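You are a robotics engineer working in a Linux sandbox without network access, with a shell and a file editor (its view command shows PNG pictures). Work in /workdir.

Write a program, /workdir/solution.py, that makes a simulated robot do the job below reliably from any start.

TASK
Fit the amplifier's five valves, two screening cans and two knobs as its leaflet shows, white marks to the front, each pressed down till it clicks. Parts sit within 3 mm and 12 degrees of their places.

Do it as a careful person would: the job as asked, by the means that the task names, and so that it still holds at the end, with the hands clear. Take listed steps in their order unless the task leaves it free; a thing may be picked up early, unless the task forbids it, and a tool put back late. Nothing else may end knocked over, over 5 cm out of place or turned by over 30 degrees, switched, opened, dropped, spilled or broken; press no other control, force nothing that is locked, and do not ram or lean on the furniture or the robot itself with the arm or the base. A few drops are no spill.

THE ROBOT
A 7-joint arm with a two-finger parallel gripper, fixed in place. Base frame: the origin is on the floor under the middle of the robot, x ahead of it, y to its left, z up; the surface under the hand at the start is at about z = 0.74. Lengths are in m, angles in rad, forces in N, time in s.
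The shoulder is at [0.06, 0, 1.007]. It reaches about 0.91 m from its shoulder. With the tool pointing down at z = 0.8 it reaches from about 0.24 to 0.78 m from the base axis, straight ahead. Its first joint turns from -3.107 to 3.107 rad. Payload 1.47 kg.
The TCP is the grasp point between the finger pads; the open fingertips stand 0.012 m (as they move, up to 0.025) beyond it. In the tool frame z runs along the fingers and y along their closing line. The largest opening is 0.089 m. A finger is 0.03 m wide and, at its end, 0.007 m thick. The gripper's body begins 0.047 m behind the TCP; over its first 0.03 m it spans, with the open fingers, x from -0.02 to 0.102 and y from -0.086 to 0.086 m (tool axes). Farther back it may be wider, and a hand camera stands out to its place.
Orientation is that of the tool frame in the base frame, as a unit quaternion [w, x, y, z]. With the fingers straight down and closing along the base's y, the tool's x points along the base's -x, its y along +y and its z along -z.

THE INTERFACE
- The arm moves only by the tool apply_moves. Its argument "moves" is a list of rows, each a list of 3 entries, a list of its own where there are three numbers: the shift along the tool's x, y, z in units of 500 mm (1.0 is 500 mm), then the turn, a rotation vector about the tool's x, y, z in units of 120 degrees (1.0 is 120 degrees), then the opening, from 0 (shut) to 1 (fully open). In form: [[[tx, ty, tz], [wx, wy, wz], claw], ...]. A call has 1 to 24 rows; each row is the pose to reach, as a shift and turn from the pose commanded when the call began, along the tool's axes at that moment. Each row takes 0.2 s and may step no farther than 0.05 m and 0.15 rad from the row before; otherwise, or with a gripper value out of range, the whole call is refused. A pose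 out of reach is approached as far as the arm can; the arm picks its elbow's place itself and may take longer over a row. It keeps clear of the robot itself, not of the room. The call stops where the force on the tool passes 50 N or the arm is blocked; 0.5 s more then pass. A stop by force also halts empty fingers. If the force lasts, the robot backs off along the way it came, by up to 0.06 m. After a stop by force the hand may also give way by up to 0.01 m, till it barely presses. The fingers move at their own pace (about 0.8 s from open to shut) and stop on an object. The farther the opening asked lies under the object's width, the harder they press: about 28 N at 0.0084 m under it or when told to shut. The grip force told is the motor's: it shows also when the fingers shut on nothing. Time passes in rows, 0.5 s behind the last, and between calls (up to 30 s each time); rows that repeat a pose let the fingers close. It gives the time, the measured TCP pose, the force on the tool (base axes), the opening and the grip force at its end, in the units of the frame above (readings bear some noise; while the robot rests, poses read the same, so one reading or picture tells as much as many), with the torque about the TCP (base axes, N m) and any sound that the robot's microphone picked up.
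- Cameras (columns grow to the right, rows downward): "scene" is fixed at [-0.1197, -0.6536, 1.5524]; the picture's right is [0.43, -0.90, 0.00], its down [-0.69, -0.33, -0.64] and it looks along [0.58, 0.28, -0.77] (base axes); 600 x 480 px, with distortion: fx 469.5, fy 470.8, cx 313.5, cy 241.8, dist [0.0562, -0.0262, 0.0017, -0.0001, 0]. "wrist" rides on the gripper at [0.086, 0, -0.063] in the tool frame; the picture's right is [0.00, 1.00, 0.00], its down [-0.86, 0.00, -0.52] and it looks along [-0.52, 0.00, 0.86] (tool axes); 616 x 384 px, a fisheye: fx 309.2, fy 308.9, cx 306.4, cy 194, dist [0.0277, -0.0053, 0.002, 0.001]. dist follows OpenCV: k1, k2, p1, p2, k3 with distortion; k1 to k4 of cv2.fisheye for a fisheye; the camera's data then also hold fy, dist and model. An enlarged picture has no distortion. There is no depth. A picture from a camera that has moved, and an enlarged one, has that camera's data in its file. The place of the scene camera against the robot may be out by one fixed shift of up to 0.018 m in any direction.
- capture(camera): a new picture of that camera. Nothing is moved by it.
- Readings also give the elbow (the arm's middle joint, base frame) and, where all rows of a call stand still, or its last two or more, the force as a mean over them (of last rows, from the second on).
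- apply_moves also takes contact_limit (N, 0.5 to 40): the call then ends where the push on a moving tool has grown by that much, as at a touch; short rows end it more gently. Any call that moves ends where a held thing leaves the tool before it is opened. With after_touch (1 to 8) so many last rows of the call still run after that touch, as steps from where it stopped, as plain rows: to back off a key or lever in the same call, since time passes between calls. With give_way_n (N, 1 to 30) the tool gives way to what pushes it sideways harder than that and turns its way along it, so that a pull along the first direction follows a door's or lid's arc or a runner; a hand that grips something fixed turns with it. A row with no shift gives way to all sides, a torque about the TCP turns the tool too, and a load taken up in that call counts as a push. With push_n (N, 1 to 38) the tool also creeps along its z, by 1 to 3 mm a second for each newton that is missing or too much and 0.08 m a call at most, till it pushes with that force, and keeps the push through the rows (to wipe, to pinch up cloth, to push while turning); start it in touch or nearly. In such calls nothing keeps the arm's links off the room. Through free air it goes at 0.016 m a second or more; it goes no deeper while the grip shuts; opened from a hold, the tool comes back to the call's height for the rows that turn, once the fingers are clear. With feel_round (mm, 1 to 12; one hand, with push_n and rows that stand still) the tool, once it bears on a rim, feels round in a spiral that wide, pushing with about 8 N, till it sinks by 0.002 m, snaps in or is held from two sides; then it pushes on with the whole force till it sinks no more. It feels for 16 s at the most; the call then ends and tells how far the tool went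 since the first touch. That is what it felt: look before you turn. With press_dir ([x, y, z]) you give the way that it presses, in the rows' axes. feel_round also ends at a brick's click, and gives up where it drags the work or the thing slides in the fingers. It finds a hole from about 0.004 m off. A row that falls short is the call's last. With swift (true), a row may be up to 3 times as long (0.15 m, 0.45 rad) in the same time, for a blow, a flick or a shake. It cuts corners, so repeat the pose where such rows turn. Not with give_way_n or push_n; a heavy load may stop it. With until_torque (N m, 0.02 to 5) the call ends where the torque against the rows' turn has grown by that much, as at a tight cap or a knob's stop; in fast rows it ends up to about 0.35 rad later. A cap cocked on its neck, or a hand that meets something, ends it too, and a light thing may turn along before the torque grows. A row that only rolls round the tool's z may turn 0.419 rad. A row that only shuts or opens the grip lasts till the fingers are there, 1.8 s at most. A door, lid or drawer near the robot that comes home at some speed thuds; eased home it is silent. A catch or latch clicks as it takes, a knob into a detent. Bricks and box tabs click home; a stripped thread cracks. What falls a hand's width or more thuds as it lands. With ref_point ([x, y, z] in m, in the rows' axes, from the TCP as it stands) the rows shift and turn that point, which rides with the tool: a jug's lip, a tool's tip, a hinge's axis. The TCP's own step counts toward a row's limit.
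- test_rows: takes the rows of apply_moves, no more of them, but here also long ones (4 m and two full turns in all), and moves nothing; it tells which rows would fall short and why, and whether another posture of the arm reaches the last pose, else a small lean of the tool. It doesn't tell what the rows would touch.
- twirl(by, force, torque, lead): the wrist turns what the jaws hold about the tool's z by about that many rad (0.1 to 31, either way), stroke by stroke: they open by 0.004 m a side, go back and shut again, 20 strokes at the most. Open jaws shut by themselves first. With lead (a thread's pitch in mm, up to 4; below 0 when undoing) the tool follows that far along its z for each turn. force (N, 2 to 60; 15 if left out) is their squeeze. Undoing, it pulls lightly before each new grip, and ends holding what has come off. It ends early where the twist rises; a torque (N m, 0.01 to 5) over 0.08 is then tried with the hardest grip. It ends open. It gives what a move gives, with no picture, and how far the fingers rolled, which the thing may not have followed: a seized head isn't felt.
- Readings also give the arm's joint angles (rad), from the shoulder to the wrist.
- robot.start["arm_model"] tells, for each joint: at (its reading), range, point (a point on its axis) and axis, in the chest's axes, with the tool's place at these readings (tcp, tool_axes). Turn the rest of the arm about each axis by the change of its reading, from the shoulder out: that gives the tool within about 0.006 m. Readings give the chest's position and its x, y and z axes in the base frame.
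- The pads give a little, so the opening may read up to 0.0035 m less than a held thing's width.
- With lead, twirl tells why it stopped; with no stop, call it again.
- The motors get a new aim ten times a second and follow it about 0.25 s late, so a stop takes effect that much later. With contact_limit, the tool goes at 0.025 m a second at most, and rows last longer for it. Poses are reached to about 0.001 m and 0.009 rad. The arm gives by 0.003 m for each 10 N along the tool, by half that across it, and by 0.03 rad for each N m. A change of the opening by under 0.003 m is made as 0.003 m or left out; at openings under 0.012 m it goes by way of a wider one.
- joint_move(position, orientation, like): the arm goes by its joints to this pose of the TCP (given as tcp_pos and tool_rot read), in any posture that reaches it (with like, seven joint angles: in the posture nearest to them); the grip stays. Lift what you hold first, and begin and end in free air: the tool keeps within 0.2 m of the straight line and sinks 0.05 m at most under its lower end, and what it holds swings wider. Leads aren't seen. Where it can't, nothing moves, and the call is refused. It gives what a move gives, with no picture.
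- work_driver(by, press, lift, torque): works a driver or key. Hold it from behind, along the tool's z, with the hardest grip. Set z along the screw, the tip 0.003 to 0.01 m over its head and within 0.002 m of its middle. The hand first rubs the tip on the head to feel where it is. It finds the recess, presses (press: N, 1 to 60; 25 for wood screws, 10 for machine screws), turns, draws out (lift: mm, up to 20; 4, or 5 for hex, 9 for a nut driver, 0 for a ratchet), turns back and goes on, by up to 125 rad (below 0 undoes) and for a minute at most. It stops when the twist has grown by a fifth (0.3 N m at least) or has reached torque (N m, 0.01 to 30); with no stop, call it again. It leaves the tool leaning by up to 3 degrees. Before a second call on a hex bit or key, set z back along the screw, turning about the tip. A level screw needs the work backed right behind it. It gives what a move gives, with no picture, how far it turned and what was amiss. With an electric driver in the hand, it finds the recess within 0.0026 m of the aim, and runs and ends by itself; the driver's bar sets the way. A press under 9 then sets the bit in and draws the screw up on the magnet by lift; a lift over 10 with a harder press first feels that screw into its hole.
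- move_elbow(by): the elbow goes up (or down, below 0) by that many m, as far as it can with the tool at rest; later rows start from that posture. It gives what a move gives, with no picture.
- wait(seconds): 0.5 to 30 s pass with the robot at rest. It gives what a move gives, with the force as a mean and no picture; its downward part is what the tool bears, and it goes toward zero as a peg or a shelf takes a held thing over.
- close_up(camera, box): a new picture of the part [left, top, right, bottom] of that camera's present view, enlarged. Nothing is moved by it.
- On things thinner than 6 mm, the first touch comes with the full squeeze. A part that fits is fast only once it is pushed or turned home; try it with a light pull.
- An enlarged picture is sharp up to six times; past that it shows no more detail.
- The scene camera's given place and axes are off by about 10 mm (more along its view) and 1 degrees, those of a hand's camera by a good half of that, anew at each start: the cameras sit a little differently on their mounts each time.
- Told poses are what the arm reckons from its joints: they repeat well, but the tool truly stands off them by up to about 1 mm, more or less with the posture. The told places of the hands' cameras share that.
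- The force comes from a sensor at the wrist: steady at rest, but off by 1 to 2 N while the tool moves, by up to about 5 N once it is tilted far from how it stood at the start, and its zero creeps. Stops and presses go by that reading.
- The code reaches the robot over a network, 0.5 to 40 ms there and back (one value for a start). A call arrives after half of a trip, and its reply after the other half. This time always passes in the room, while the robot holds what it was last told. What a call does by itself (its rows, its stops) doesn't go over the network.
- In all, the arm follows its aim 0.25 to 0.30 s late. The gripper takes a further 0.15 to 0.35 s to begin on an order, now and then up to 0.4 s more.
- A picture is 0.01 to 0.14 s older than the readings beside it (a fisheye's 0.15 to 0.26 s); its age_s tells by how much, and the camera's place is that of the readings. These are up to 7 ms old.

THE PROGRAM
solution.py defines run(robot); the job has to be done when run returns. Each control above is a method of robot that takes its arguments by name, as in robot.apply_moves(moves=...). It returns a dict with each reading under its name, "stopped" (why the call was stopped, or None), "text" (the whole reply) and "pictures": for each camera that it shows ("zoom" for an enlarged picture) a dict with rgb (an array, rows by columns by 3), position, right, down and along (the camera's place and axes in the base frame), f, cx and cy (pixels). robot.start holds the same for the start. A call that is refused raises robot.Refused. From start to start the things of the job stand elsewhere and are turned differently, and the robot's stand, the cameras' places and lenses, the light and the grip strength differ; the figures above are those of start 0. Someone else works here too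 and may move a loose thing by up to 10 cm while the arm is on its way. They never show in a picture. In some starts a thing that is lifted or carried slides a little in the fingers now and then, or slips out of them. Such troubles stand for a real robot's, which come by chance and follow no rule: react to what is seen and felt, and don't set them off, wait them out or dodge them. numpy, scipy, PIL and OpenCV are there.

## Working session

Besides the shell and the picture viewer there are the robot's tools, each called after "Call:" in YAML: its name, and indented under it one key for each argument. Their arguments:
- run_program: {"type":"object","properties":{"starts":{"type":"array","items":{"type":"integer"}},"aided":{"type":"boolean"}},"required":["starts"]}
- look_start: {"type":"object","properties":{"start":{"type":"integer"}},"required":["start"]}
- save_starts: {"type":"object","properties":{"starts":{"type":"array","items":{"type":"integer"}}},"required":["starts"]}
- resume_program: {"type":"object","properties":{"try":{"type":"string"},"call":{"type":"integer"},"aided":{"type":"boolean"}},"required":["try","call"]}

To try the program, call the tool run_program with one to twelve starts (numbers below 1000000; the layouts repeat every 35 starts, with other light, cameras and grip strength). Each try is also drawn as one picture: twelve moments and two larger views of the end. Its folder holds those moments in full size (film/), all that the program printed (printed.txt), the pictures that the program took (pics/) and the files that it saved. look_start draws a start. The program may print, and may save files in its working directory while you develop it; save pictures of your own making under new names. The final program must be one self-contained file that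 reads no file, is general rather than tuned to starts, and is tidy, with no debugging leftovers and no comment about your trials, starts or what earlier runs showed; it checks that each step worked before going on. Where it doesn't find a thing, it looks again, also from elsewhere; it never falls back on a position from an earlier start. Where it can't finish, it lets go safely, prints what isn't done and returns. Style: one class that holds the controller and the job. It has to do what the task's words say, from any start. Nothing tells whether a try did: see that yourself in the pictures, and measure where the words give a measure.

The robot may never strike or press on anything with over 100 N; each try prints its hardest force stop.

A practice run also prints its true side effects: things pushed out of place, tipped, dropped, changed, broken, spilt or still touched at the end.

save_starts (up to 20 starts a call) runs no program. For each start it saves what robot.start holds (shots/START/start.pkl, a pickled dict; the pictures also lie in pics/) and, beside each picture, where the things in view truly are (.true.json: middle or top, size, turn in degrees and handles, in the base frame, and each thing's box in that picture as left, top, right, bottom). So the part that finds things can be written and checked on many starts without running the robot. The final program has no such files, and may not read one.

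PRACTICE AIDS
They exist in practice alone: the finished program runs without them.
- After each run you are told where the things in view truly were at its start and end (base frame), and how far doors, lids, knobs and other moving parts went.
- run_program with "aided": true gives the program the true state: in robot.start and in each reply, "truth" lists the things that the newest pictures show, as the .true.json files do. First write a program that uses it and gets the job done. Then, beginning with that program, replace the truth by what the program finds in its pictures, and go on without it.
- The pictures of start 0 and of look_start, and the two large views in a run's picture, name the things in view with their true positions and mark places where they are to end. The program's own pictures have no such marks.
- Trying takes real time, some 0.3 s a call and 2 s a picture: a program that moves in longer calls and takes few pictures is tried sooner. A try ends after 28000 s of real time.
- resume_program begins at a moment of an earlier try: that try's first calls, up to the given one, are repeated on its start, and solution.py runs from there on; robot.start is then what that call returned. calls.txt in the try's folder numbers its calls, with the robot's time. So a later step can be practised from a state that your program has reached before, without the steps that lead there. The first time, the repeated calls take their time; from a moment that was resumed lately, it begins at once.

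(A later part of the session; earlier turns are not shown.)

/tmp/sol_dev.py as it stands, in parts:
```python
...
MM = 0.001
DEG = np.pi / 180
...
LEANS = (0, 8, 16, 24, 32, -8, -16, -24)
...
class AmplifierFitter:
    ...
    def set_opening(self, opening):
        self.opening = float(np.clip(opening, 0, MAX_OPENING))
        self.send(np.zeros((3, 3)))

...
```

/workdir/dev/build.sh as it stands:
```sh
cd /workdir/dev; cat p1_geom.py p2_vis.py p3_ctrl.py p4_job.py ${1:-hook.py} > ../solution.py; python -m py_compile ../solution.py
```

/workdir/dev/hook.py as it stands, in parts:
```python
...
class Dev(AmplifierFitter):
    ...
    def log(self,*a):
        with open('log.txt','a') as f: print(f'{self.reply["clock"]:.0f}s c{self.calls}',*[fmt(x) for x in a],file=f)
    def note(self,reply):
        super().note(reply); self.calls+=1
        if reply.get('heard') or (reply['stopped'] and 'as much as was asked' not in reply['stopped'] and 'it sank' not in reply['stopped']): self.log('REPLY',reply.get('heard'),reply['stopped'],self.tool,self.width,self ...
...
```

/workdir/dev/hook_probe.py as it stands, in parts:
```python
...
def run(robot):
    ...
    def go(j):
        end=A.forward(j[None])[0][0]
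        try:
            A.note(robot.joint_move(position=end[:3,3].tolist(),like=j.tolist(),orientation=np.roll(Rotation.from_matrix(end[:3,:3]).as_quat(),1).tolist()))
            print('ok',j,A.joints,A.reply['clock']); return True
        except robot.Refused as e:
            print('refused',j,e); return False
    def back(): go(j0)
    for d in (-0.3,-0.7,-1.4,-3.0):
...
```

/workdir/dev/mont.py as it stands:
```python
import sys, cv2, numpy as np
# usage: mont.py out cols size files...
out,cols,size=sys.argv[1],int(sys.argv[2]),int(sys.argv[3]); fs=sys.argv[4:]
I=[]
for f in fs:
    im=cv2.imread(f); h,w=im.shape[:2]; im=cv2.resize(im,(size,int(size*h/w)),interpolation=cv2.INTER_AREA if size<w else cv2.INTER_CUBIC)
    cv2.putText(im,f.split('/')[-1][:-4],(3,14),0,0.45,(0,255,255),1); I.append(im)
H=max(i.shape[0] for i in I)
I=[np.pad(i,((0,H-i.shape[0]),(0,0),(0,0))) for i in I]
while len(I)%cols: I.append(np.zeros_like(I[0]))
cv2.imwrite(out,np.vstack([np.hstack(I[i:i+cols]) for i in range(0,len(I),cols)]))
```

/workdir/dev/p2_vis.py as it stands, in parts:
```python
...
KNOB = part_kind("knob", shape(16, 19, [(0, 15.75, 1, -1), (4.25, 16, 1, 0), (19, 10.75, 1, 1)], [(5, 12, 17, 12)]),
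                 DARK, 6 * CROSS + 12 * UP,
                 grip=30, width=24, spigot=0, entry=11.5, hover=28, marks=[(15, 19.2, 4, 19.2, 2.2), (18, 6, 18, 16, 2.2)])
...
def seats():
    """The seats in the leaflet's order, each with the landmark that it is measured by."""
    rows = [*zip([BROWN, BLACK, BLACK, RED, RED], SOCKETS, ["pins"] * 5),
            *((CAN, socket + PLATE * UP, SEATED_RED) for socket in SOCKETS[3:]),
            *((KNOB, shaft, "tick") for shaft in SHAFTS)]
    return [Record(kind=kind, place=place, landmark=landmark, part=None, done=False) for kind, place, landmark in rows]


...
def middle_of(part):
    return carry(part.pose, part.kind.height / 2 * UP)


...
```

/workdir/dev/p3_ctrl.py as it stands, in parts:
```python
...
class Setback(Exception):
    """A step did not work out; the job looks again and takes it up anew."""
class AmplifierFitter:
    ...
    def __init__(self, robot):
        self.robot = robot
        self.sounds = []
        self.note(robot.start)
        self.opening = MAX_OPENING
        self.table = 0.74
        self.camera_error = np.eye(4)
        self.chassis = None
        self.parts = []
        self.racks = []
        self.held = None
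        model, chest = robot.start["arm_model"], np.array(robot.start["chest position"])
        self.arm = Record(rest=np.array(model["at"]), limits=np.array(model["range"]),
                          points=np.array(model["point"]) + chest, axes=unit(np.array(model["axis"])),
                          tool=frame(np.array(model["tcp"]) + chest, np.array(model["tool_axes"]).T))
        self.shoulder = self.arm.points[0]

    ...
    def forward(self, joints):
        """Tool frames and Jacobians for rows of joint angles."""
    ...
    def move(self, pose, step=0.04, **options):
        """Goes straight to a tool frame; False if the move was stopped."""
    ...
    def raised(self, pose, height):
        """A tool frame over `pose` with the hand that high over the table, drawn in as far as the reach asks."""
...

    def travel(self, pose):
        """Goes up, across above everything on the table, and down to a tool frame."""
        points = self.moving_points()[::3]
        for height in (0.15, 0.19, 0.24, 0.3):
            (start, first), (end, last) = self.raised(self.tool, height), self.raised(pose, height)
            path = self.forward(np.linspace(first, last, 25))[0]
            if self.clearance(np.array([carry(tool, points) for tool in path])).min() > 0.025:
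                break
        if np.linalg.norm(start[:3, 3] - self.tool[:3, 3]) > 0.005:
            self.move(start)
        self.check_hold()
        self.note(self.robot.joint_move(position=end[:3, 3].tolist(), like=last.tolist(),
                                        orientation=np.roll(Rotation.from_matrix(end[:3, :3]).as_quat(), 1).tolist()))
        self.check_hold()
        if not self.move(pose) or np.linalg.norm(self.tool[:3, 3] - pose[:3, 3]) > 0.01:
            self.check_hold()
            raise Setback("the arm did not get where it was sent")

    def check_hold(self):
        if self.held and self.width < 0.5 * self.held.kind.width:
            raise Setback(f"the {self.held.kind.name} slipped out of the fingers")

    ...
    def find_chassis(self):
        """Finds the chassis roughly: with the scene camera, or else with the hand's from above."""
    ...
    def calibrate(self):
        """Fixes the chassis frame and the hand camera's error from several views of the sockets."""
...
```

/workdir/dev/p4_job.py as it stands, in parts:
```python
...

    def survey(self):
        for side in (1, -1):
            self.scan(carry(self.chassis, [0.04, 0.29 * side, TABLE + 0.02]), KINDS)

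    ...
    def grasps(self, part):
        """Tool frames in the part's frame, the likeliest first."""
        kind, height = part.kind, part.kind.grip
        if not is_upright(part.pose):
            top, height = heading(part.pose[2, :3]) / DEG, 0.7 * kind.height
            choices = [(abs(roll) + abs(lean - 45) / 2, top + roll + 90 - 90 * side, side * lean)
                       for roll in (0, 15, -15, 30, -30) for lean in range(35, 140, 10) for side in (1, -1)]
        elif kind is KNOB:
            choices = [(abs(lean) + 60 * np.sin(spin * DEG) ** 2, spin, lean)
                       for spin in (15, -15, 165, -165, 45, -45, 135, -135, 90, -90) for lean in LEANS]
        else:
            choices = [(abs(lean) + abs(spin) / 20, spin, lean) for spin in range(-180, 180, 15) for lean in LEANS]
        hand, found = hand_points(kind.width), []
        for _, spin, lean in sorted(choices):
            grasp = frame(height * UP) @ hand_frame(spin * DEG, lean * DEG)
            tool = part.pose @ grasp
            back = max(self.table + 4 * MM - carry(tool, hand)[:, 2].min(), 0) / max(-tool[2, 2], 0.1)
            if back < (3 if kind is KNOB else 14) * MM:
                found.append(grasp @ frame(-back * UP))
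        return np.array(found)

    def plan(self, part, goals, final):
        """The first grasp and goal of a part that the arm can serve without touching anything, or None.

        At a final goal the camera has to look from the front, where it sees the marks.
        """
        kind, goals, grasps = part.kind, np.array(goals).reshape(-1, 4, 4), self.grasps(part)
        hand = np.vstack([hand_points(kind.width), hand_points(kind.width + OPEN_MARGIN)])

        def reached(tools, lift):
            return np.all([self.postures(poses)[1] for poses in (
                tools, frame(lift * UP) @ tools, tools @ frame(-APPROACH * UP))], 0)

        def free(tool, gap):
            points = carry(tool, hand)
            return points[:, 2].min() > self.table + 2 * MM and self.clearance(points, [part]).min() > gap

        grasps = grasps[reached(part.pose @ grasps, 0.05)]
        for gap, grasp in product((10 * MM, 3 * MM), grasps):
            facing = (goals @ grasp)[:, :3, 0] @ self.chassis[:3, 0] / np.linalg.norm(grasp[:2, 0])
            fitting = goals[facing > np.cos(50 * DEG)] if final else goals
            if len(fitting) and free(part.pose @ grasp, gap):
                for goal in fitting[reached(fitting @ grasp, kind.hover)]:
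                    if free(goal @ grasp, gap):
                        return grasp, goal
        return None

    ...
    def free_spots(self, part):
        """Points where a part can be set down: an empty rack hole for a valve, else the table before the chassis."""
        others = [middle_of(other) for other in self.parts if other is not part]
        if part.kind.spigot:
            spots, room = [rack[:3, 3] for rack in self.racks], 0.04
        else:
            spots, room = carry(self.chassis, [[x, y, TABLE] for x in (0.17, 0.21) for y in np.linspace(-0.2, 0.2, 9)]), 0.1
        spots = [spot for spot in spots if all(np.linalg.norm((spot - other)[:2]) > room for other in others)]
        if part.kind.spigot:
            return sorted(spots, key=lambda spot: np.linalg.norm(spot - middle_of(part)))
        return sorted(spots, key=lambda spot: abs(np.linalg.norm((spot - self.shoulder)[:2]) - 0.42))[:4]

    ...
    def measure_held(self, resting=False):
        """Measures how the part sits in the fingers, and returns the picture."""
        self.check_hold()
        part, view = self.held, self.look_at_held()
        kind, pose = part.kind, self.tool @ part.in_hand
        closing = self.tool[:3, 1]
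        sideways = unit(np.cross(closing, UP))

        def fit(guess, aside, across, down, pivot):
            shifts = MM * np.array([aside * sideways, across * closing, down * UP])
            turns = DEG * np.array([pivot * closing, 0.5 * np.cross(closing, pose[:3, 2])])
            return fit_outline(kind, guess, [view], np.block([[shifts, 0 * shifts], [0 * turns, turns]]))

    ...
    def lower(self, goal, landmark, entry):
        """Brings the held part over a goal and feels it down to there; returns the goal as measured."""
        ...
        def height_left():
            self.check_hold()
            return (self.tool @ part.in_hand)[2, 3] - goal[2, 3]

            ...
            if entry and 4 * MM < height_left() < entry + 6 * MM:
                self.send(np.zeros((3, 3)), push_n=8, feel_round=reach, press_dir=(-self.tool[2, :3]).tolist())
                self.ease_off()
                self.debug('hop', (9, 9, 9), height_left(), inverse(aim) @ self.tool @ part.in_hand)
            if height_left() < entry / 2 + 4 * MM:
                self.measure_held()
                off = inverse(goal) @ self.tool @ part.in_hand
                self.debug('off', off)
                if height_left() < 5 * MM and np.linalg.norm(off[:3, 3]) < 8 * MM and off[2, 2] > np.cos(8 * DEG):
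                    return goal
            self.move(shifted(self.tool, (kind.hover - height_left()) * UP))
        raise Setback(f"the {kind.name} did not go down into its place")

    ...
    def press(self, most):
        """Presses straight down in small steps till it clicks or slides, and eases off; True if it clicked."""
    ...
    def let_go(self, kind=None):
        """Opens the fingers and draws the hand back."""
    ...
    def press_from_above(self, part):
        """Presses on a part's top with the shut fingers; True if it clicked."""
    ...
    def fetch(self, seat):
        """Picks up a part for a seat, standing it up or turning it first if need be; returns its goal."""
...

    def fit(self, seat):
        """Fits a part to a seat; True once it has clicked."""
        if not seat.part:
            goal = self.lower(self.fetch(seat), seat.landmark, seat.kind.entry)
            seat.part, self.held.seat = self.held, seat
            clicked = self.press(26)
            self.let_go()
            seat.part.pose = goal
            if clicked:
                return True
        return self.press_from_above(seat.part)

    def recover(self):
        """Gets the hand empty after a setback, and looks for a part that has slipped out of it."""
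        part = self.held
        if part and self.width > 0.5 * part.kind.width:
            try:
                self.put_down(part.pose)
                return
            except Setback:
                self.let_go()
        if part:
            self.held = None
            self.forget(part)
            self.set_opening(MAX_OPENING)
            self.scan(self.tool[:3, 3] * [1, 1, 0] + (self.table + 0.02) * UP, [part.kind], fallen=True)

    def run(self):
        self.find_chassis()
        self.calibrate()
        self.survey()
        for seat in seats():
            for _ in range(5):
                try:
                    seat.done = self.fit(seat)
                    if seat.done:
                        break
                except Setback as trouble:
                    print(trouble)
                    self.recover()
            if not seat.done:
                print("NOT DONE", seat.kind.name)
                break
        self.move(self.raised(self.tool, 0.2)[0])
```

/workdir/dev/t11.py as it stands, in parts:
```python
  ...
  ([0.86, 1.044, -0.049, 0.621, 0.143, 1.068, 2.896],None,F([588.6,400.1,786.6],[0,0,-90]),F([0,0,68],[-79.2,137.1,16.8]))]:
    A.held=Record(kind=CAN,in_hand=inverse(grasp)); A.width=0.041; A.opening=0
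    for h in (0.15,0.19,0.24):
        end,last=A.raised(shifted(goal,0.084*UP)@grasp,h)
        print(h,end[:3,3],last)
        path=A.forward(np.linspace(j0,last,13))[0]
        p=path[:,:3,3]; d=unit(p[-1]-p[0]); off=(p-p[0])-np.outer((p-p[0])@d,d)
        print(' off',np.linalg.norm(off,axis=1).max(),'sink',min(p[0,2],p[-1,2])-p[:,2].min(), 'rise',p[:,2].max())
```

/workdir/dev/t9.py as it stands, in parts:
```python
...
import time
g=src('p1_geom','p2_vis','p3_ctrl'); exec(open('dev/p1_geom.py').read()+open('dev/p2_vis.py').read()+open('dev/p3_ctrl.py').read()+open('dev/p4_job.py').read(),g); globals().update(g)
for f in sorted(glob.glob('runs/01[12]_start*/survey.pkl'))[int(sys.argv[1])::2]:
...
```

```bash
cd /workdir; python - <<'EOF'
s=open('dev/hook_probe.py').read()
i=s.index("    def back()")
s=s[:i]+'''    A.opening=0
    j=last.copy(); j[6]=j0[6]; j[1]-=0.2; j[5]+=0.2
    go(j)
    print('steps')
    for k in range(1,7):
        go(j+[0,0,0,0,0,0,-0.7*k])
    for k in (5,4,3,2,1,0):
        go(j+[0,0,0,0,0,0,-0.7*k])
    print('long')
    for d in (-0.9,-1.1,-1.4,-2,-3,-4.5):
        if go(j+[0,0,0,0,0,0,d]): go(j)
    print('empty')
    go(j0); A.set_opening(0.089)
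    go(last)
'''
open('dev/hook_probe.py','w').write(s)
EOF
sh dev/build.sh hook_probe.py
```

```text
(no output)
```

Call:
resume_program:
  try: "017_start26"
  call: 291

```text
start 26: the program ran to its end; ended at 446 s after 27 calls; force stops 0; side effects: none; picture: runs/023_start26/film.png
truly, at the start (base frame, m): brown based valve middle [0.588, 0.509, 0.798], turned -71.0 degrees; black based valve middle [0.513, 0.51, 0.796], turned -41.0 degrees; black based valve middle [0.735, 0.003, 0.796], turned -148.0 degrees; red valve middle [0.661, 0.014, 0.784], turned -63.0 degrees; red valve middle [0.438, 0.511, 0.784], turned -126.0 degrees; screening can middle [0.586, 0.618, 0.78], turned -99.0 degrees; screening can middle [0.463, 0.03, 0.78], turned -53.0 degrees; pointer knob middle [0.361, 0.567, 0.749], turned 177.0 degrees; pointer knob middle [0.522, -0.101, 0.749], turned -9.0 degrees
truly, at the end (base frame, m): brown based valve middle [0.656, 0.28, 0.838], turned -90.0 degrees; black based valve middle [0.588, 0.32, 0.836], turned -90.0 degrees; black based valve middle [0.588, 0.24, 0.836], turned -89.0 degrees; red valve middle [0.588, 0.16, 0.824], turned -90.0 degrees; red valve middle [0.588, 0.4, 0.824], turned -89.0 degrees; screening can middle [0.545, 0.626, 0.761], turned -122.0 degrees; screening can middle [0.463, 0.03, 0.78], turned -53.0 degrees; pointer knob middle [0.361, 0.567, 0.749], turned 177.0 degrees; pointer knob middle [0.522, -0.101, 0.749], turned -9.0 degrees; amplifier chassis middle [0.6, 0.28, 0.792], turned -90.0 degrees; long valve rack middle [0.513, 0.51, 0.751], turned -91.0 degrees; amplifier leaflet middle [0.903, 0.242, 0.873], turned -90.0 degrees
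796] [ 0.77   0.394  0.007  1.311 -0.443  1.36   0.798] 396.5
ok [ 0.774  0.392  0.     1.317 -0.443  1.353  0.096] [ 0.757  0.393  0.023  1.316 -0.45   1.354  0.098] 398.0
ok [ 0.774  0.392  0.     1.317 -0.443  1.353 -0.604] [ 0.744  0.393  0.04   1.314 -0.457  1.356 -0.599] 399.6
ok [ 0.774  0.392  0.     1.317 -0.443  1.353 -1.304] [ 0.74   0.398  0.047  1.309 -0.463  1.363 -1.295] 401.1
ok [ 0.774  0.392  0.     1.317 -0.443  1.353 -0.604] [ 0.794  0.394 -0.026  1.316 -0.433  1.351 -0.611] 402.8
ok [ 0.774  0.392  0.     1.317 -0.443  1.353  0.096] [ 0.787  0.393 -0.014  1.316 -0.442  1.354  0.098] 404.3
ok [ 0.774  0.392  0.     1.317 -0.443  1.353  0.796] [ 0.78   0.391 -0.009  1.319 -0.442  1.347  0.794] 405.9
ok [ 0.774  0.392  0.     1.317 -0.443  1.353  1.496] [ 0.778  0.394 -0.007  1.311 -0.436  1.356  1.491] 407.4
ok [ 0.774  0.392  0.     1.317 -0.443  1.353  2.196] [ 0.777  0.391 -0.005  1.318 -0.44   1.351  2.192] 408.9
ok [ 0.774  0.392  0.     1.317 -0.443  1.353  2.896] [ 0.789  0.393 -0.023  1.319 -0.433  1.346  2.889] 410.4
long
ok [ 0.774  0.392  0.     1.317 -0.443  1.353  1.996] [ 0.766  0.391  0.012  1.318 -0.45   1.353  2.005] 412.2
ok [ 0.774  0.392  0.     1.317 -0.443  1.353  2.896] [ 0.794  0.393 -0.026  1.318 -0.435  1.349  2.892] 413.9
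ok [ 0.774  0.392  0.     1.317 -0.443  1.353  1.796] [ 0.745  0.393  0.037  1.312 -0.456  1.36   1.801] 415.9
ok [ 0.774  0.392  0.     1.317 -0.443  1.353  2.896] [ 0.798  0.393 -0.031  1.318 -0.433  1.347  2.89 ] 417.9
ok [ 0.774  0.392  0.     1.317 -0.443  1.353  1.496] [ 0.759  0.394  0.024  1.312 -0.457  1.358  1.506] 420.2
ok [ 0.774  0.392  0.     1.317 -0.443  1.353  2.896] [ 0.819  0.394 -0.058  1.318 -0.426  1.347  2.883] 422.5
ok [ 0.774  0.392  0.     1.317 -0.443  1.353  0.896] [ 0.73   0.391  0.063  1.319 -0.471  1.358  0.913] 425.5
ok [ 0.774  0.392  0.     1.317 -0.443  1.353  2.896] [ 0.794  0.393 -0.026  1.316 -0.431  1.349  2.887] 428.5
ok [ 0.774  0.392  0.     1.317 -0.443  1.353 -0.104] [ 0.747  0.394  0.037  1.309 -0.456  1.363 -0.101] 432.6
ok [ 0.774  0.392  0.     1.317 -0.443  1.353  2.896] [ 0.824  0.398 -0.066  1.309 -0.417  1.351  2.882] 436.7
refused [ 0.774  0.392  0.     1.317 -0.443  1.353 -1.604] it found no way there; nothing moved
empty
ok [ 0.86   1.044 -0.049  0.621  0.143  1.068  2.896] [ 0.853  1.052 -0.031  0.606  0.124  1.075  2.899] 438.3
ok [ 0.774  0.592  0.     1.317 -0.443  1.153 -1.678] [ 0.73   0.593  0.063  1.312 -0.478  1.164 -1.665] 446.3
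```

```bash
cd /workdir; python - <<'EOF'
s=open('dev/p3_ctrl.py').read()
old=s[s.index("        self.note(self.robot.joint_move("):s.index("        self.check_hold()\n        if not self.move(pose) or")]
s=s.replace(old,"        self.swing(end, first, last)\n")
s=s.replace('''    def travel(self, pose):
''','''    def swing(self, pose, first, last):
        """Goes by the joints to a tool frame; a way that is refused is followed in short straight moves."""
        try:
            orientation = np.roll(Rotation.from_matrix(pose[:3, :3]).as_quat(), 1)
            self.note(self.robot.joint_move(position=pose[:3, 3].tolist(), orientation=orientation.tolist(),
                                            like=last.tolist()))
        except self.robot.Refused:
            for tool in self.forward(np.linspace(first, last, int(abs(last - first).max() / 0.5) + 2))[0][1:]:
                if not self.move(tool):
                    break

    def travel(self, pose):
''')
s=s.replace("        self.sounds = []\n        self.note(robot.start)\n","        self.sounds = []\n        self.note(robot.start)\n        self.free_force = self.force\n")
open('dev/p3_ctrl.py','w').write(s)

s=open('dev/p4_job.py').read()
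old=s[s.index("        elif kind is KNOB:"):s.index("        else:\n            choices = [(abs(lean) + abs(spin) / 20")]
s=s.replace(old,'''        elif kind is KNOB:
            spins = [end + side * spin for end in (0, 180) for side in (1, -1) for spin in (0, 8, 15, 21, 27, 45, 90)]
            choices = [(abs(lean) + 60 * np.sin(spin * DEG) ** 2, spin, lean) for spin in spins for lean in LEANS]
''')
s=s.replace("fitting = goals[facing > np.cos(50 * DEG)] if final else goals","fitting = goals[facing > np.cos((30 if kind is KNOB else 50) * DEG)] if final else goals")
s=s.replace('''        others = [middle_of(other) for other in self.parts if other is not part]
''','''        others = [middle_of(other) for other in self.parts if other is not part or not part.kind.spigot]
''')
s=s.replace('''                if height_left() < 5 * MM and np.linalg.norm(off[:3, 3]) < 8 * MM and off[2, 2] > np.cos(8 * DEG):
''','''                square = off[2, 2] > np.cos(8 * DEG) and (landmark != "tick" or off[0, 0] > np.cos(7 * DEG))
                if height_left() < 5 * MM and np.linalg.norm(off[:3, 3]) < 8 * MM and square:
''')
old=s[s.index("    def run(self):"):]
s=s.replace(old,'''    def attempt(self, step, *arguments, times=6):
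        """Takes a step up anew after each setback; whether it worked in the end."""
        for _ in range(times):
            try:
                self.recover()
                step(*arguments)
                return True
            except (Setback, self.robot.Refused) as trouble:
                print(f"Setback: {trouble}.")
        return False

    def prepare(self):
        self.find_chassis()
        self.calibrate()
        self.survey()

    def withdraw(self):
        self.move(self.raised(self.tool, 0.2)[0])

    def run(self):
        waiting = seats()
        if self.attempt(self.prepare, times=3):
            while waiting and self.attempt(self.fit, waiting[0]):
                waiting.pop(0)
        self.attempt(self.withdraw, times=3)
        print("Not fitted: " + ", ".join(seat.kind.name for seat in waiting) if waiting else "All parts are fitted.")
''')
old=s[s.index("    def fit(self, seat):"):s.index("    def recover(self):")]
s=s.replace(old,'''    def fit(self, seat):
        """Fits a part to a seat and presses it down till it clicks."""
        if not seat.part:
            goal = self.lower(self.fetch(seat), seat.landmark, seat.kind.entry)
            seat.part, self.held.seat = self.held, seat
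            clicked = self.press(26)
            self.let_go()
            seat.part.pose = goal
            if clicked:
                return
        if not self.press_from_above(seat.part):
            raise Setback(f"the {seat.kind.name} did not click")

''')
open('dev/p4_job.py','w').write(s)
s=open('dev/p2_vis.py').read()
s=s.replace(", part=None, done=False)",", part=None)")
open('dev/p2_vis.py','w').write(s)
s=open('dev/hook.py').read()
s=s.replace("    def survey(self):","    def swing(self,pose,first,last):\n        c=self.calls; super().swing(pose,first,last)\n        if self.calls>c+1: self.log('SWING fallback',first,last,self.joints)\n    def survey(self):")
open('dev/hook.py','w').write(s)
EOF
sh dev/build.sh; cat dev/lg.py; cat dev/layout.py | head -30
```

```text
import sys,re,glob
# compact per-part summary of run logs
for d in sys.argv[1:]:
    out=[]; cur=None
    for l in open(d+'/log.txt'):
        w=l.split()
        if '=== FIT' in l: cur=[w[4][:3]+'@'+w[1]+':']; out.append(cur)
        elif cur is None: continue
        elif w[2]=='plan': cur.append('P' if w[3]=='True' else 'R')
        elif w[2]=='hop': cur.append('h%.1f'%(1e3*float(re.search(r'\) (\S+)',l).group(1))))
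        elif w[2]=='held':
            v=[float(x) for x in re.findall(r'-?\d+\.\d*',l.split('[[')[1].split(']]')[0])]
            big=max(map(abs,v[:3]))>1.6 or max(map(abs,v[3:]))>3 or float(w[4])<0.65
            if big: cur.append(f"{'G' if w[3]=='True' else 'S'}({float(w[4]):.2f} {' '.join('%.0f'%x for x in v)} {w[-2]})")
        elif w[2]=='REPLY': cur.append(w[3] if w[3]!='None' else 'STOP['+' '.join(w[4:14])+']')
        elif w[2]=='eased': cur.append('F'+w[-1].split(':')[-1])
        elif w[2]=='SETBACK': cur.append('!!'+' '.join(w[3:])+'!!')
        elif w[2]=='NOTE': cur.append('<'+' '.join(w[3:])+'>')
    print(d.split('/')[-1],' | '.join(' '.join(c) for c in out))
import json, numpy as np
for s in range(35):
    th={}
    L=[]
    for c in ('scene','wrist'):
        for t in json.load(open(f'shots/{s}/pics/000_{c}.true.json'))['things']:
            k=(t['name'],tuple(t['centre']))
            if k not in th: th[k]=t
    ch=[t for t in th.values() if 'chassis' in t['name']]
    if not ch:
        print('start',s,'no chassis',[(t['name'][:3],t['centre'][:2],t['yaw'],t['tilt']) for t in th.values()]); continue
    ch=ch[0]
    a=np.radians(ch['yaw']); R=np.array([[np.cos(a),np.sin(a)],[-np.sin(a),np.cos(a)]])
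    print('start',s,'chassis',ch['centre'],ch['yaw'],ch['size'])
    o=''
    for t in sorted(th.values(),key=lambda t:t['name']):
        if t is ch: continue
        p=R@(np.array(t['centre'][:2])-ch['centre'][:2])*1000
        r=np.hypot(*t['centre'][:2])
        o+=f" {t['name'][:3]}({p[0]:.0f},{p[1]:.0f} y{(t['yaw']-ch['yaw']+180)%360-180:.0f}"+(f" T{t['tilt']}" if t['tilt'] else '')+(f" r{r:.2f}" if t['name'][:3] in('scr',) else '')+")"
    print(o)
```

Call:
run_program:
  starts: [13,26,28,4,6,7]

```text
start 13: the program ran to its end; ended at 732 s after 551 calls; force stops 0; side effects: none; picture: runs/024_start13/film.png
truly, at the start (base frame, m): brown based valve middle [0.631, 0.073, 0.798], turned -65.0 degrees; black based valve middle [0.556, 0.066, 0.796], turned -35.0 degrees; black based valve middle [0.62, -0.399, 0.796], turned -137.0 degrees; red valve middle [0.545, -0.403, 0.784], turned -52.0 degrees; red valve middle [0.481, 0.06, 0.784], turned -120.0 degrees; screening can middle [0.603, 0.204, 0.76], turned -11.0 degrees; screening can middle [0.642, -0.499, 0.76], turned -97.0 degrees; pointer knob middle [0.462, 0.174, 0.749], turned -120.0 degrees; pointer knob middle [0.437, -0.397, 0.749], turned -2.0 degrees; short valve rack middle [0.582, -0.401, 0.751], turned -87.0 degrees; amplifier chassis middle [0.6, -0.17, 0.792], turned -90.0 degrees
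truly, at the end (base frame, m): brown based valve middle [0.656, -0.17, 0.838], turned -90.0 degrees; black based valve middle [0.588, -0.13, 0.836], turned -90.0 degrees; black based valve middle [0.588, -0.21, 0.836], turned -90.0 degrees; red valve middle [0.588, -0.29, 0.824], turned -90.0 degrees; red valve middle [0.588, -0.05, 0.824], turned -90.0 degrees; screening can middle [0.588, -0.05, 0.826], turned -150.0 degrees; screening can middle [0.588, -0.29, 0.826], turned -150.0 degrees; pointer knob middle [0.531, -0.09, 0.799], turned -92.0 degrees; pointer knob middle [0.531, -0.25, 0.799], turned -90.0 degrees; amplifier chassis middle [0.6, -0.17, 0.792], turned -90.0 degrees; short valve rack middle [0.582, -0.401, 0.751], turned -87.0 degrees; amplifier leaflet middle [0.865, -0.285, 0.873], turned -98.0 degrees; long valve rack middle [0.556, 0.066, 0.751], turned -85.0 degrees
All parts are fitted.

start 26: the program ran to its end; ended at 666 s after 498 calls; force stops 0; side effects: none; picture: runs/024_start26/film.png
truly, at the start (base frame, m): brown based valve middle [0.588, 0.509, 0.798], turned -71.0 degrees; black based valve middle [0.513, 0.51, 0.796], turned -41.0 degrees; black based valve middle [0.735, 0.003, 0.796], turned -148.0 degrees; red valve middle [0.661, 0.014, 0.784], turned -63.0 degrees; red valve middle [0.438, 0.511, 0.784], turned -126.0 degrees; screening can middle [0.586, 0.618, 0.78], turned -99.0 degrees; screening can middle [0.463, 0.03, 0.78], turned -53.0 degrees; pointer knob middle [0.361, 0.567, 0.749], turned 177.0 degrees; pointer knob middle [0.522, -0.101, 0.749], turned -9.0 degrees
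truly, at the end (base frame, m): brown based valve middle [0.656, 0.28, 0.838], turned -90.0 degrees; black based valve middle [0.588, 0.32, 0.836], turned -90.0 degrees; black based valve middle [0.588, 0.24, 0.836], turned -89.0 degrees; red valve middle [0.588, 0.16, 0.824], turned -90.0 degrees; red valve middle [0.588, 0.4, 0.824], turned -90.0 degrees; screening can middle [0.588, 0.4, 0.826], turned 165.0 degrees; screening can middle [0.588, 0.16, 0.826], turned 156.0 degrees; pointer knob middle [0.531, 0.36, 0.799], turned -90.0 degrees; pointer knob middle [0.531, 0.2, 0.799], turned -90.0 degrees; amplifier chassis middle [0.6, 0.28, 0.792], turned -90.0 degrees; short valve rack middle [0.698, 0.009, 0.751], turned -98.0 degrees; long valve rack middle [0.513, 0.51, 0.751], turned -91.0 degrees; amplifier leaflet middle [0.903, 0.242, 0.873], turned -90.0 degrees
All parts are fitted.

start 28: the program ran to its end; ended at 713 s after 530 calls; force stops 0; side effects: none; picture: runs/024_start28/film.png
truly, at the start (base frame, m): brown based valve middle [0.717, 0.209, 0.798], turned -74.0 degrees; black based valve middle [0.642, 0.213, 0.796], turned -44.0 degrees; black based valve middle [0.697, -0.26, 0.796], turned -143.0 degrees; red valve middle [0.628, -0.263, 0.784], turned -95.0 degrees; red valve middle [0.567, 0.218, 0.784], turned -129.0 degrees; screening can middle [0.638, 0.317, 0.76], turned 73.0 degrees; screening can middle [0.715, -0.348, 0.78], turned -64.0 degrees; pointer knob middle [0.473, 0.287, 0.749], turned -121.0 degrees; pointer knob middle [0.648, -0.367, 0.749], turned 32.0 degrees; amplifier chassis middle [0.65, -0.02, 0.792], turned -90.0 degrees
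truly, at the end (base frame, m): brown based valve middle [0.706, -0.02, 0.838], turned -90.0 degrees; black based valve middle [0.638, 0.02, 0.836], turned -88.0 degrees; black based valve middle [0.638, -0.06, 0.836], turned -90.0 degrees; red valve middle [0.638, -0.14, 0.824], turned -90.0 degrees; red valve middle [0.638, 0.1, 0.824], turned -90.0 degrees; screening can middle [0.638, 0.1, 0.826], turned -47.0 degrees; screening can middle [0.638, -0.14, 0.826], turned 146.0 degrees; pointer knob middle [0.581, 0.06, 0.799], turned -88.0 degrees; pointer knob middle [0.581, -0.1, 0.799], turned -92.0 degrees; amplifier chassis middle [0.65, -0.02, 0.792], turned -90.0 degrees; short valve rack middle [0.66, -0.257, 0.751], turned -93.0 degrees; amplifier leaflet middle [0.895, -0.068, 0.873], turned -100.0 degrees; long valve rack middle [0.642, 0.214, 0.751], turned -94.0 degrees
Setback: the screening can was not where it had been.
Setback: the screening can was not where it had been.
All parts are fitted.

start 4: the program ran to its end; ended at 700 s after 585 calls; force stops 0; side effects: none; picture: runs/024_start4/film.png
truly, at the start (base frame, m): brown based valve middle [0.69, 0.156, 0.798], turned -71.0 degrees; black based valve middle [0.615, 0.158, 0.796], turned -41.0 degrees; black based valve middle [0.687, -0.302, 0.796], turned -138.0 degrees; red valve middle [0.612, -0.305, 0.784], turned -53.0 degrees; red valve middle [0.54, 0.16, 0.784], turned -126.0 degrees; screening can middle [0.672, 0.308, 0.76], turned -15.0 degrees; screening can middle [0.547, -0.388, 0.78], turned -111.0 degrees; pointer knob middle [0.552, 0.245, 0.749], turned -127.0 degrees; pointer knob middle [0.484, -0.303, 0.749], turned -92.0 degrees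; long valve rack middle [0.615, 0.158, 0.751], turned -91.0 degrees; amplifier chassis middle [0.7, -0.07, 0.792], turned -90.0 degrees
truly, at the end (base frame, m): brown based valve middle [0.756, -0.07, 0.838], turned -90.0 degrees; black based valve middle [0.688, -0.03, 0.836], turned -90.0 degrees; black based valve middle [0.688, -0.11, 0.836], turned -90.0 degrees; red valve middle [0.688, -0.19, 0.824], turned -90.0 degrees; red valve middle [0.688, 0.05, 0.824], turned -89.0 degrees; screening can middle [0.688, 0.05, 0.826], turned -156.0 degrees; screening can middle [0.688, -0.19, 0.826], turned 102.0 degrees; pointer knob middle [0.552, 0.245, 0.749], turned -127.0 degrees; pointer knob middle [0.484, -0.303, 0.749], turned -92.0 degrees; amplifier chassis middle [0.7, -0.07, 0.792], turned -90.0 degrees; short valve rack middle [0.65, -0.304, 0.751], turned -88.0 degrees; amplifier leaflet middle [0.951, -0.069, 0.873], turned -94.0 degrees; long valve rack middle [0.615, 0.158, 0.751], turned -91.0 degrees
Setback: the screening can did not click.
Setback: the screening can did not click.
Setback: the screening can did not click.
Setback: the screening can did not click.
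Setback: the screening can did not click.
Setback: the screening can did not click.
Not fitted: screening can, knob, knob

start 6: the program ran to its end; ended at 603 s after 451 calls; force stops 0; side effects: none; picture: runs/024_start6/film.png
truly, at the start (base frame, m): brown based valve middle [0.687, 0.163, 0.798], turned -71.0 degrees; black based valve middle [0.612, 0.164, 0.796], turned -41.0 degrees; black based valve middle [0.64, -0.308, 0.796], turned -142.0 degrees; red valve middle [0.565, -0.305, 0.784], turned -57.0 degrees; red valve middle [0.537, 0.166, 0.784], turned -126.0 degrees; screening can middle [0.579, 0.241, 0.78], turned -80.0 degrees; screening can middle [0.584, -0.439, 0.78], turned -124.0 degrees; pointer knob middle [0.428, 0.265, 0.749], turned -112.0 degrees; pointer knob middle [0.458, -0.426, 0.749], turned -17.0 degrees; long valve rack middle [0.612, 0.164, 0.751], turned -91.0 degrees
truly, at the end (base frame, m): brown based valve middle [0.656, -0.07, 0.838], turned -90.0 degrees; black based valve middle [0.588, -0.03, 0.836], turned -90.0 degrees; black based valve middle [0.588, -0.11, 0.836], turned -90.0 degrees; red valve middle [0.588, -0.19, 0.824], turned -90.0 degrees; red valve middle [0.588, 0.05, 0.824], turned -90.0 degrees; screening can middle [0.588, 0.05, 0.826], turned 130.0 degrees; screening can middle [0.588, -0.19, 0.826], turned 86.0 degrees; pointer knob middle [0.531, 0.01, 0.799], turned -89.0 degrees; pointer knob middle [0.531, -0.15, 0.799], turned -89.0 degrees; amplifier chassis middle [0.6, -0.07, 0.792], turned -90.0 degrees; short valve rack middle [0.603, -0.307, 0.751], turned -92.0 degrees; amplifier leaflet middle [0.88, -0.108, 0.873], turned -92.0 degrees;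 long valve rack middle [0.612, 0.164, 0.751], turned -91.0 degrees
All parts are fitted.

start 7: the program ran to its end; ended at 707 s after 511 calls; force stops 0; side effects: none; picture: runs/024_start7/film.png
truly, at the start (base frame, m): brown based valve middle [0.633, 0.226, 0.798], turned -67.0 degrees; black based valve middle [0.558, 0.223, 0.796], turned -37.0 degrees; black based valve middle [0.578, -0.259, 0.796], turned -146.0 degrees; red valve middle [0.504, -0.252, 0.784], turned -61.0 degrees; red valve middle [0.483, 0.22, 0.784], turned -122.0 degrees; screening can middle [0.712, 0.216, 0.78], turned -72.0 degrees; screening can middle [0.673, -0.31, 0.78], turned -100.0 degrees; pointer knob middle [0.37, 0.215, 0.749], turned -162.0 degrees; pointer knob middle [0.608, -0.39, 0.749], turned 155.0 degrees; long valve rack middle [0.558, 0.223, 0.751], turned -87.0 degrees
truly, at the end (base frame, m): brown based valve middle [0.656, -0.02, 0.838], turned -90.0 degrees; black based valve middle [0.588, 0.02, 0.836], turned -90.0 degrees; black based valve middle [0.588, -0.06, 0.836], turned -91.0 degrees; red valve middle [0.588, -0.14, 0.824], turned -90.0 degrees; screening can middle [0.588, 0.1, 0.826], turned -163.0 degrees; screening can middle [0.588, -0.14, 0.826], turned 109.0 degrees; pointer knob middle [0.531, -0.1, 0.799], turned -93.0 degrees; pointer knob middle [0.531, 0.06, 0.799], turned -90.0 degrees; amplifier chassis middle [0.6, -0.02, 0.792], turned -90.0 degrees; short valve rack middle [0.541, -0.256, 0.751], turned -96.0 degrees; amplifier leaflet middle [0.831, -0.056, 0.873], turned -95.0 degrees; long valve rack middle [0.558, 0.223, 0.751], turned -87.0 degrees
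All parts are fitted.
```

```bash
cd /workdir; python dev/lg.py runs/024*; grep -n "FIT screening" runs/024_start4/log.txt | head -3; awk '/FIT screening can \[ 12. 120/{f=1} f' runs/024_start4/log.txt | head -50 | cut -c1-330; grep -n -B6 SETBACK runs/024_start28/log.txt | cut -c1-250
```

```text
024_start13 bro@c35: P h0.5 snap F22/3 | bla@c80: P h2.2 snap F23/5 | bla@c126: P h2.1 snap F22/3 | red@c173: P h1.4 snap F24/4 | red@c215: P h1.0 snap F21/3 | scr@c250: R h-0.3 P h16.1 h3.3 S(0.94 -2 -0 0 -0 2 -0 d36) snap F18/2 | scr@c349: R h0.2 P h1.9 snap F15/2 | kno@c439: P h0.8 F28/5 snap F32/5 | kno@c505: P h1.0 snap F22/5
024_start26 bro@c35: P h0.6 snap F22/4 | bla@c80: P h1.6 snap F23/3 | bla@c128: P G(0.95 -1 -2 0 0 0 -1 d13) h1.2 snap F24/4 | red@c177: P h0.9 snap F23/2 | red@c223: P h4.2 h1.0 snap F25/6 | scr@c268: P h15.7 h2.7 F23/3 snap F26/7 | scr@c358: P h1.4 snap F24/5 | kno@c411: P h0.7 snap F16/3 | kno@c454: P h0.6 snap F19/4
024_start28 bro@c35: P h1.5 snap F20/4 | bla@c82: P h0.8 snap F21/2 | bla@c125: P h2.3 snap F26/6 | red@c173: P h1.4 snap F22/4 | red@c217: P h1.1 snap F22/2 | scr@c258: R !!the screening can was not where it had been!! | scr@c277: R h-0.4 P !!the screening can was not where it had been!! | scr@c339: P h1.8 snap F20/4 | scr@c387: P h0.6 snap F12/1 | kno@c435: P h0.5 snap F26/4 | kno@c481: P h1.6 snap F25/3
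024_start4 bro@c35: P h1.1 snap F24/4 | bla@c80: P h1.5 snap F24/3 | bla@c124: P h1.5 snap F23/2 | red@c168: P h1.2 snap F24/4 | red@c216: P h1.0 snap F23/4 | scr@c264: R h0.5 P h2.1 snap F18/5 | scr@c367: P h2.4 F14/1 snap STOP[stopped in row 1: the arm was blocked; the commanded] F42/2 !!the screening can did not click!! | scr@c451: STOP[stopped in row 1: the arm was blocked; the commanded] F42/3 !!the screening can did not click!! | scr@c475: STOP[stopped in row 1: the arm was blocked; the commanded] F42/4 !!the screening can did not click!! | scr@c503: STOP[stopped in row 1: the arm was blocked; the commanded] F42/3 !!the screening can did not click!! | scr@c529: STOP[stopped in row 1: the arm was blocked; the commanded] F42/4 !!the screening can did not click!! | scr@c556: STOP[stopped in row 1: the arm was blocked; the commanded] F42/3 !!the screening can did not click!!
024_start6 bro@c35: P h1.1 snap F20/3 | bla@c81: P h1.2 snap F24/5 | bla@c127: P h1.7 snap F24/4 | red@c170: P h1.5 snap F24/4 | red@c214: P h1.3 snap F23/3 | scr@c260: P h1.0 snap F17/4 | scr@c309: P h0.2 snap F22/1 | kno@c355: P h-0.1 snap F25/6 | kno@c402: P h9.9 h3.3 snap F26/4
024_start7 bro@c35: P h1.3 snap F22/5 | bla@c81: P h1.3 snap F24/4 | bla@c123: P h1.6 snap F25/6 | red@c169: P h0.9 snap F21/2 | red@c214: P h0.7 snap F25/6 | scr@c257: P G(0.90 1 2 0 -1 1 0 d28) h13.2 h-0.2 snap F16/4 | scr@c308: P S(0.92 2 -0 1 0 0 0 d35) h1.2 snap F20/4 | kno@c362: P G(0.86 -1 0 0 -0 -0 4 d40) S(0.91 2 -1 1 0 0 -1 d41) h0.3 F28/3 snap F31/4 | kno@c433: P h0.6 F30/6 snap F32/5
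71:347s c264 === FIT screening can [  12. -120.  -16.]
94:486s c367 === FIT screening can [ 12. 120. -16.]
110:583s c451 === FIT screening can [ 12. 120. -16.]
486s c367 === FIT screening can [ 12. 120. -16.]
499s c375 refit screening can 0.8717 [[-0.1 -0.   0.1] [ 0.1 -0.1 -0. ]] d37 0.0627
499s c375 plan True [[ 0.  0. 68.] [180.   0.   0.]] [[ 688.1 -189.5  785.1] [  -0.    -0.  -150.2]]
509s c379 refit screening can 0.8473 [[ 0.1 -0.5  0.4] [-0.1  0.1  0. ]] d38 0.0627
522s c391 held True 0.8757 [[ 0.1  0.5 -0.1] [-0.1  0.2  0. ]] d39 0.0409
529s c395 held False 0.9631 [[-0.7 -0.9  0.2] [ 0.1 -0.  -0. ]] d40 0.0409
529s c395 landmark  0.8041 [[ 0.2 -0.3 -0. ] [0. 0. 0.]] d41 0.0409
529s c395 goal shape 0.0016 [[ 12.4 119.8 -16. ] [ 0.  0. 30.]]
544s c407 hop (0, 0, 0) 0.0024 [[0.1 0.1 2.4] [-0.  0. -0.]]
544s c408 held False 0.9469 [[-0.2 -0.  -0.2] [-0.   0.1  0. ]] d42 0.0409
544s c408 off [[-0.2  0.1  2.2] [-0.   0.1 -0. ]]
554s c421 eased 0.8432 [ 4.1 -0.9  2.2]  855.6:4/1 855.3:8/3 855.3:9/3 855.2:13/3 855.2:15/4 855.0:18/5 854.9:20/3 852.6:19/1 852.5:22/3 843.0:14/1
559s c424 REPLY snap None [[ 685.3 -187.4  890.7] [  46.2 -173.8    0.7]] 0.0000 [0.29 0.18 1.79]
581s c449 REPLY None stopped in row 1: the arm was blocked; the commanded pose is now the measured one [[ 687.1 -189.3  890.7] [-38.2 174.5  -2.9]] 0.0000 [-2.3  1.6  3.7]
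582s c450 eased 0.8909 [-0.1  0.6  1.7]  890.5:4/2 890.4:6/1 890.4:9/2 890.4:13/5 890.3:15/3 890.3:18/3 890.3:20/4 890.3:24/4 890.3:25/2 890.2:29/4 890.2:31/3 890.2:34/3 890.2:37/5 890.2:39/3 890.2:42/2
583s c451 SETBACK the screening can did not click
583s c451 === FIT screening can [ 12. 120. -16.]
602s c473 REPLY None stopped in row 1: the arm was blocked; the commanded pose is now the measured one [[ 686.8 -189.4  890.6] [-38.4 174.3  -2.3]] 0.0000 [-2.6  1.5  3.9]
602s c474 eased 0.8907 [-0.1  0.2  1.5]  890.5:3/1 890.4:8/4 890.4:9/3 890.4:12/1 890.3:15/2 890.3:19/4 890.3:21/4 890.3:24/3 890.3:26/4 890.3:29/4 890.2:31/2 890.1:34/2 890.1:37/4 890.1:40/4 890.1:42/3
603s c475 SETBACK the screening can did not click
603s c475 === FIT screening can [ 12. 120. -16.]
626s c501 REPLY None stopped in row 1: the arm was blocked; the commanded pose is now the measured one [[ 687.1 -189.4  890.9] [-38.2 174.4  -2.7]] 0.0000 [-2.2  2.2  4. ]
627s c502 eased 0.8909 [0.4 0.6 1.3]  890.5:3/2 890.4:7/5 890.4:9/2 890.4:12/1 890.3:15/3 890.3:18/5 890.3:20/4 890.3:23/4 890.4:25/3 890.4:29/4 890.3:31/3 890.3:34/3 890.3:36/2 890.3:40/4 890.3:42/4
628s c503 SETBACK the screening can did not click
628s c503 === FIT screening can [ 12. 120. -16.]
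649s c527 REPLY None stopped in row 1: the arm was blocked; the commanded pose is now the measured one [[ 687.6 -188.7  890.6] [-38.1 174.1  -2.7]] 0.0000 [-1.8  1.   3.5]
649s c528 eased 0.8910 [0.3 0.4 1.2]  890.5:3/2 890.5:6/1 890.5:9/2 890.5:12/3 890.5:14/2 890.4:17/3 890.4:20/4 890.4:23/4 890.4:25/2 890.4:29/5 890.4:31/3 890.1:34/3 890.1:36/4 890.1:40/4 890.1:42/3
650s c529 SETBACK the screening can did not click
650s c529 === FIT screening can [ 12. 120. -16.]
673s c555 REPLY None stopped in row 1: the arm was blocked; the commanded pose is now the measured one [[ 687.7 -189.6  891. ] [-38.2 174.4  -2.7]] 0.0000 [-1.5  1.6  2.9]
673s c555 eased 0.8910 [-1.5  1.6  2.9]  890.5:5/3 890.5:6/2 890.5:9/2 890.5:12/2 890.4:15/3 890.4:19/5 890.4:20/4 890.4:23/5 890.4:25/3 890.4:28/2 890.3:31/3 890.3:34/4 890.3:35/2 890.3:40/4 890.3:42/4
674s c556 SETBACK the screening can did not click
674s c556 === FIT screening can [ 12. 120. -16.]
697s c582 REPLY None stopped in row 1: the arm was blocked; the commanded pose is now the measured one [[ 687.5 -188.4  890.7] [-38.9 174.2  -2.9]] 0.0000 [-1.9  1.5  3.4]
697s c583 eased 0.8908 [0.  0.8 1. ]  890.4:3/2 890.3:7/1 890.3:9/2 890.3:12/4 890.3:14/2 890.2:18/5 890.2:20/4 890.2:23/4 890.2:25/2 890.1:28/4 890.2:31/3 890.2:34/4 890.2:36/4 890.2:40/4 890.2:42/3
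698s c584 SETBACK the screening can did not click
69-327s c252 REPLY snap None [[ 638.3 -139.8  852.1] [-45.9 173.6   0.5]] 0.0264 [-2.2  0.6 21.7]
70-330s c256 eased 0.8521 [ 3.1 -0.7  2.5]  853.3:3/1 853.2:8/2 853.2:10/2 853.2:14/2 853.1:17/2 853.0:21/3 852.1:22/2
71-333s c258 === FIT screening can [  12. -120.  -16.]
72-345s c266 refit screening can 0.7547 [[0.5 0.  0.6] [-0.2  0.1  0. ]] d26 0.0491
73-345s c266 plan False [[11.2  0.  63.9] [159.7   0.  -83.1]] [[480.7 -19.8 740.1] [-0.   0.  73.1]]
74-350s c270 refit screening can 0.8983 [[-0.9  0.5 79.6] [-179.9    0.     0.1]] d27 0.0632
75:365s c277 SETBACK the screening can was not where it had been
--
83-426s c317 hop (0, 0, 0) -0.0004 [[-0.5 -0.6 -0.4] [-0.1  0.1  0. ]]
84-426s c318 held False 0.9818 [[0.3 0.2 0.2] [ 0.1 -0.1 -0. ]] d32 0.0408
85-426s c318 off [[-0.2 -0.4 -0.1] [-0.1  0.   0. ]]
86-441s c328 refit screening can 0.9176 [[-0.1  0.7  0.3] [-0. -0. -0.]] d33 0.0624
87-441s c328 plan True [[ 0.  0. 68.] [180.   0.   0.]] [[638.9 100.  786.1] [  -0.    -0.  -150.1]]
88-449s c332 refit screening can 0.0700 [[-0.8  2.1 -0. ] [0. 0. 0.]] d34 0.0624
89:464s c339 SETBACK the screening can was not where it had been
```

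```bash
cd /workdir; ls runs/024_start28/pics | sed -n 1,200p | tr '\n' ' '; grep -n "close_up" runs/024_start28/calls.txt | awk '$1+0>250 && $1+0<345' | tr '\n' ' '; python dev/mont.py view/a.png 3 500 runs/024_start28/d026* runs/024_start28/d027_refit.jpg runs/024_start28/d028_refit.jpg runs/024_start28/d029_refit.jpg runs/024_start28/d033_refit.jpg runs/024_start28/d034_refit.jpg
```

```text
000_scene.json 000_scene.png 000_wrist.json 000_wrist.png 001_zoom.json 001_zoom.png 004_zoom.json 004_zoom.png 008_zoom.json 008_zoom.png 011_zoom.json 011_zoom.png 015_zoom.json 015_zoom.png 019_zoom.json 019_zoom.png 022_zoom.json 022_zoom.png 026_zoom.json 026_zoom.png 030_zoom.json 030_zoom.png 034_zoom.json 034_zoom.png 038_zoom.json 038_zoom.png 042_zoom.json 042_zoom.png 046_zoom.json 046_zoom.png 050_zoom.json 050_zoom.png 053_zoom.json 053_zoom.png 069_zoom.json 069_zoom.png 074_zoom.json 074_zoom.png 082_zoom.json 082_zoom.png 103_zoom.json 103_zoom.png 107_zoom.json 107_zoom.png 110_zoom.json 110_zoom.png 120_zoom.json 120_zoom.png 125_zoom.json 125_zoom.png 133_zoom.json 133_zoom.png 152_zoom.json 152_zoom.png 155_zoom.json 155_zoom.png 159_zoom.json 159_zoom.png 173_zoom.json 173_zoom.png 178_zoom.json 178_zoom.png 185_zoom.json 185_zoom.png 205_zoom.json 205_zoom.png 208_zoom.json 208_zoom.png 211_zoom.json 211_zoom.png 221_zoom.json 221_zoom.png 225_zoom.json 225_zoom.png 233_zoom.json 233_zoom.png 252_zoom.json 252_zoom.png 256_zoom.json 256_zoom.png 259_zoom.json 259_zoom.png 267_zoom.json 267_zoom.png 271_zoom.json 271_zoom.png 278_zoom.json 278_zoom.png 296_zoom.json 296_zoom.png 301_zoom.json 301_zoom.png 305_zoom.json 305_zoom.png 309_zoom.json 309_zoom.png 313_zoom.json 313_zoom.png 316_zoom.json 316_zoom.png 320_zoom.json 320_zoom.png 325_zoom.json 325_zoom.png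 338_zoom.json 338_zoom.png 343_zoom.json 343_zoom.png 356_zoom.json 356_zoom.png 363_zoom.json 363_zoom.png 367_zoom.json 367_zoom.png 371_zoom.json 371_zoom.png 376_zoom.json 376_zoom.png 379_zoom.json 379_zoom.png 382_zoom.json 382_zoom.png 387_zoom.json 387_zoom.png 391_zoom.json 391_zoom.png 400_zoom.json 400_zoom.png 404_zoom.json 404_zoom.png 418_zoom.json 418_zoom.png 434_zoom.json 434_zoom.png 438_zoom.json 438_zoom.png 442_zoom.json 442_zoom.png 456_zoom.json 456_zoom.png 460_zoom.json 460_zoom.png 470_zoom.json 470_zoom.png 484_zoom.json 484_zoom.png 488_zoom.json 488_zoom.png 492_zoom.json 492_zoom.png 503_zoom.json 503_zoom.png 507_zoom.json 507_zoom.png 513_zoom.json 513_zoom.png 531_zoom.json 531_zoom.png 536_zoom.json 536_zoom.png 540_zoom.json 540_zoom.png 553_zoom.json 553_zoom.png 558_zoom.json 558_zoom.png 565_zoom.json 565_zoom.png 261:261 336.5 s close_up 265:265 344.9 s close_up 269:269 349.7 s close_up 273:273 357.3 s close_up 276:276 364.6 s close_up 279:279 373.1 s close_up 283:283 381.2 s close_up 287:287 389.6 s close_up 300:300 404.8 s close_up 304:304 409.9 s close_up 317:317 425.6 s close_up 323:323 432.8 s close_up 327:327 440.7 s close_up 331:331 448.9 s close_up 335:335 456.7 s close_up 338:338 463.9 s close_up 341:341 472.0 s close_up 
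```

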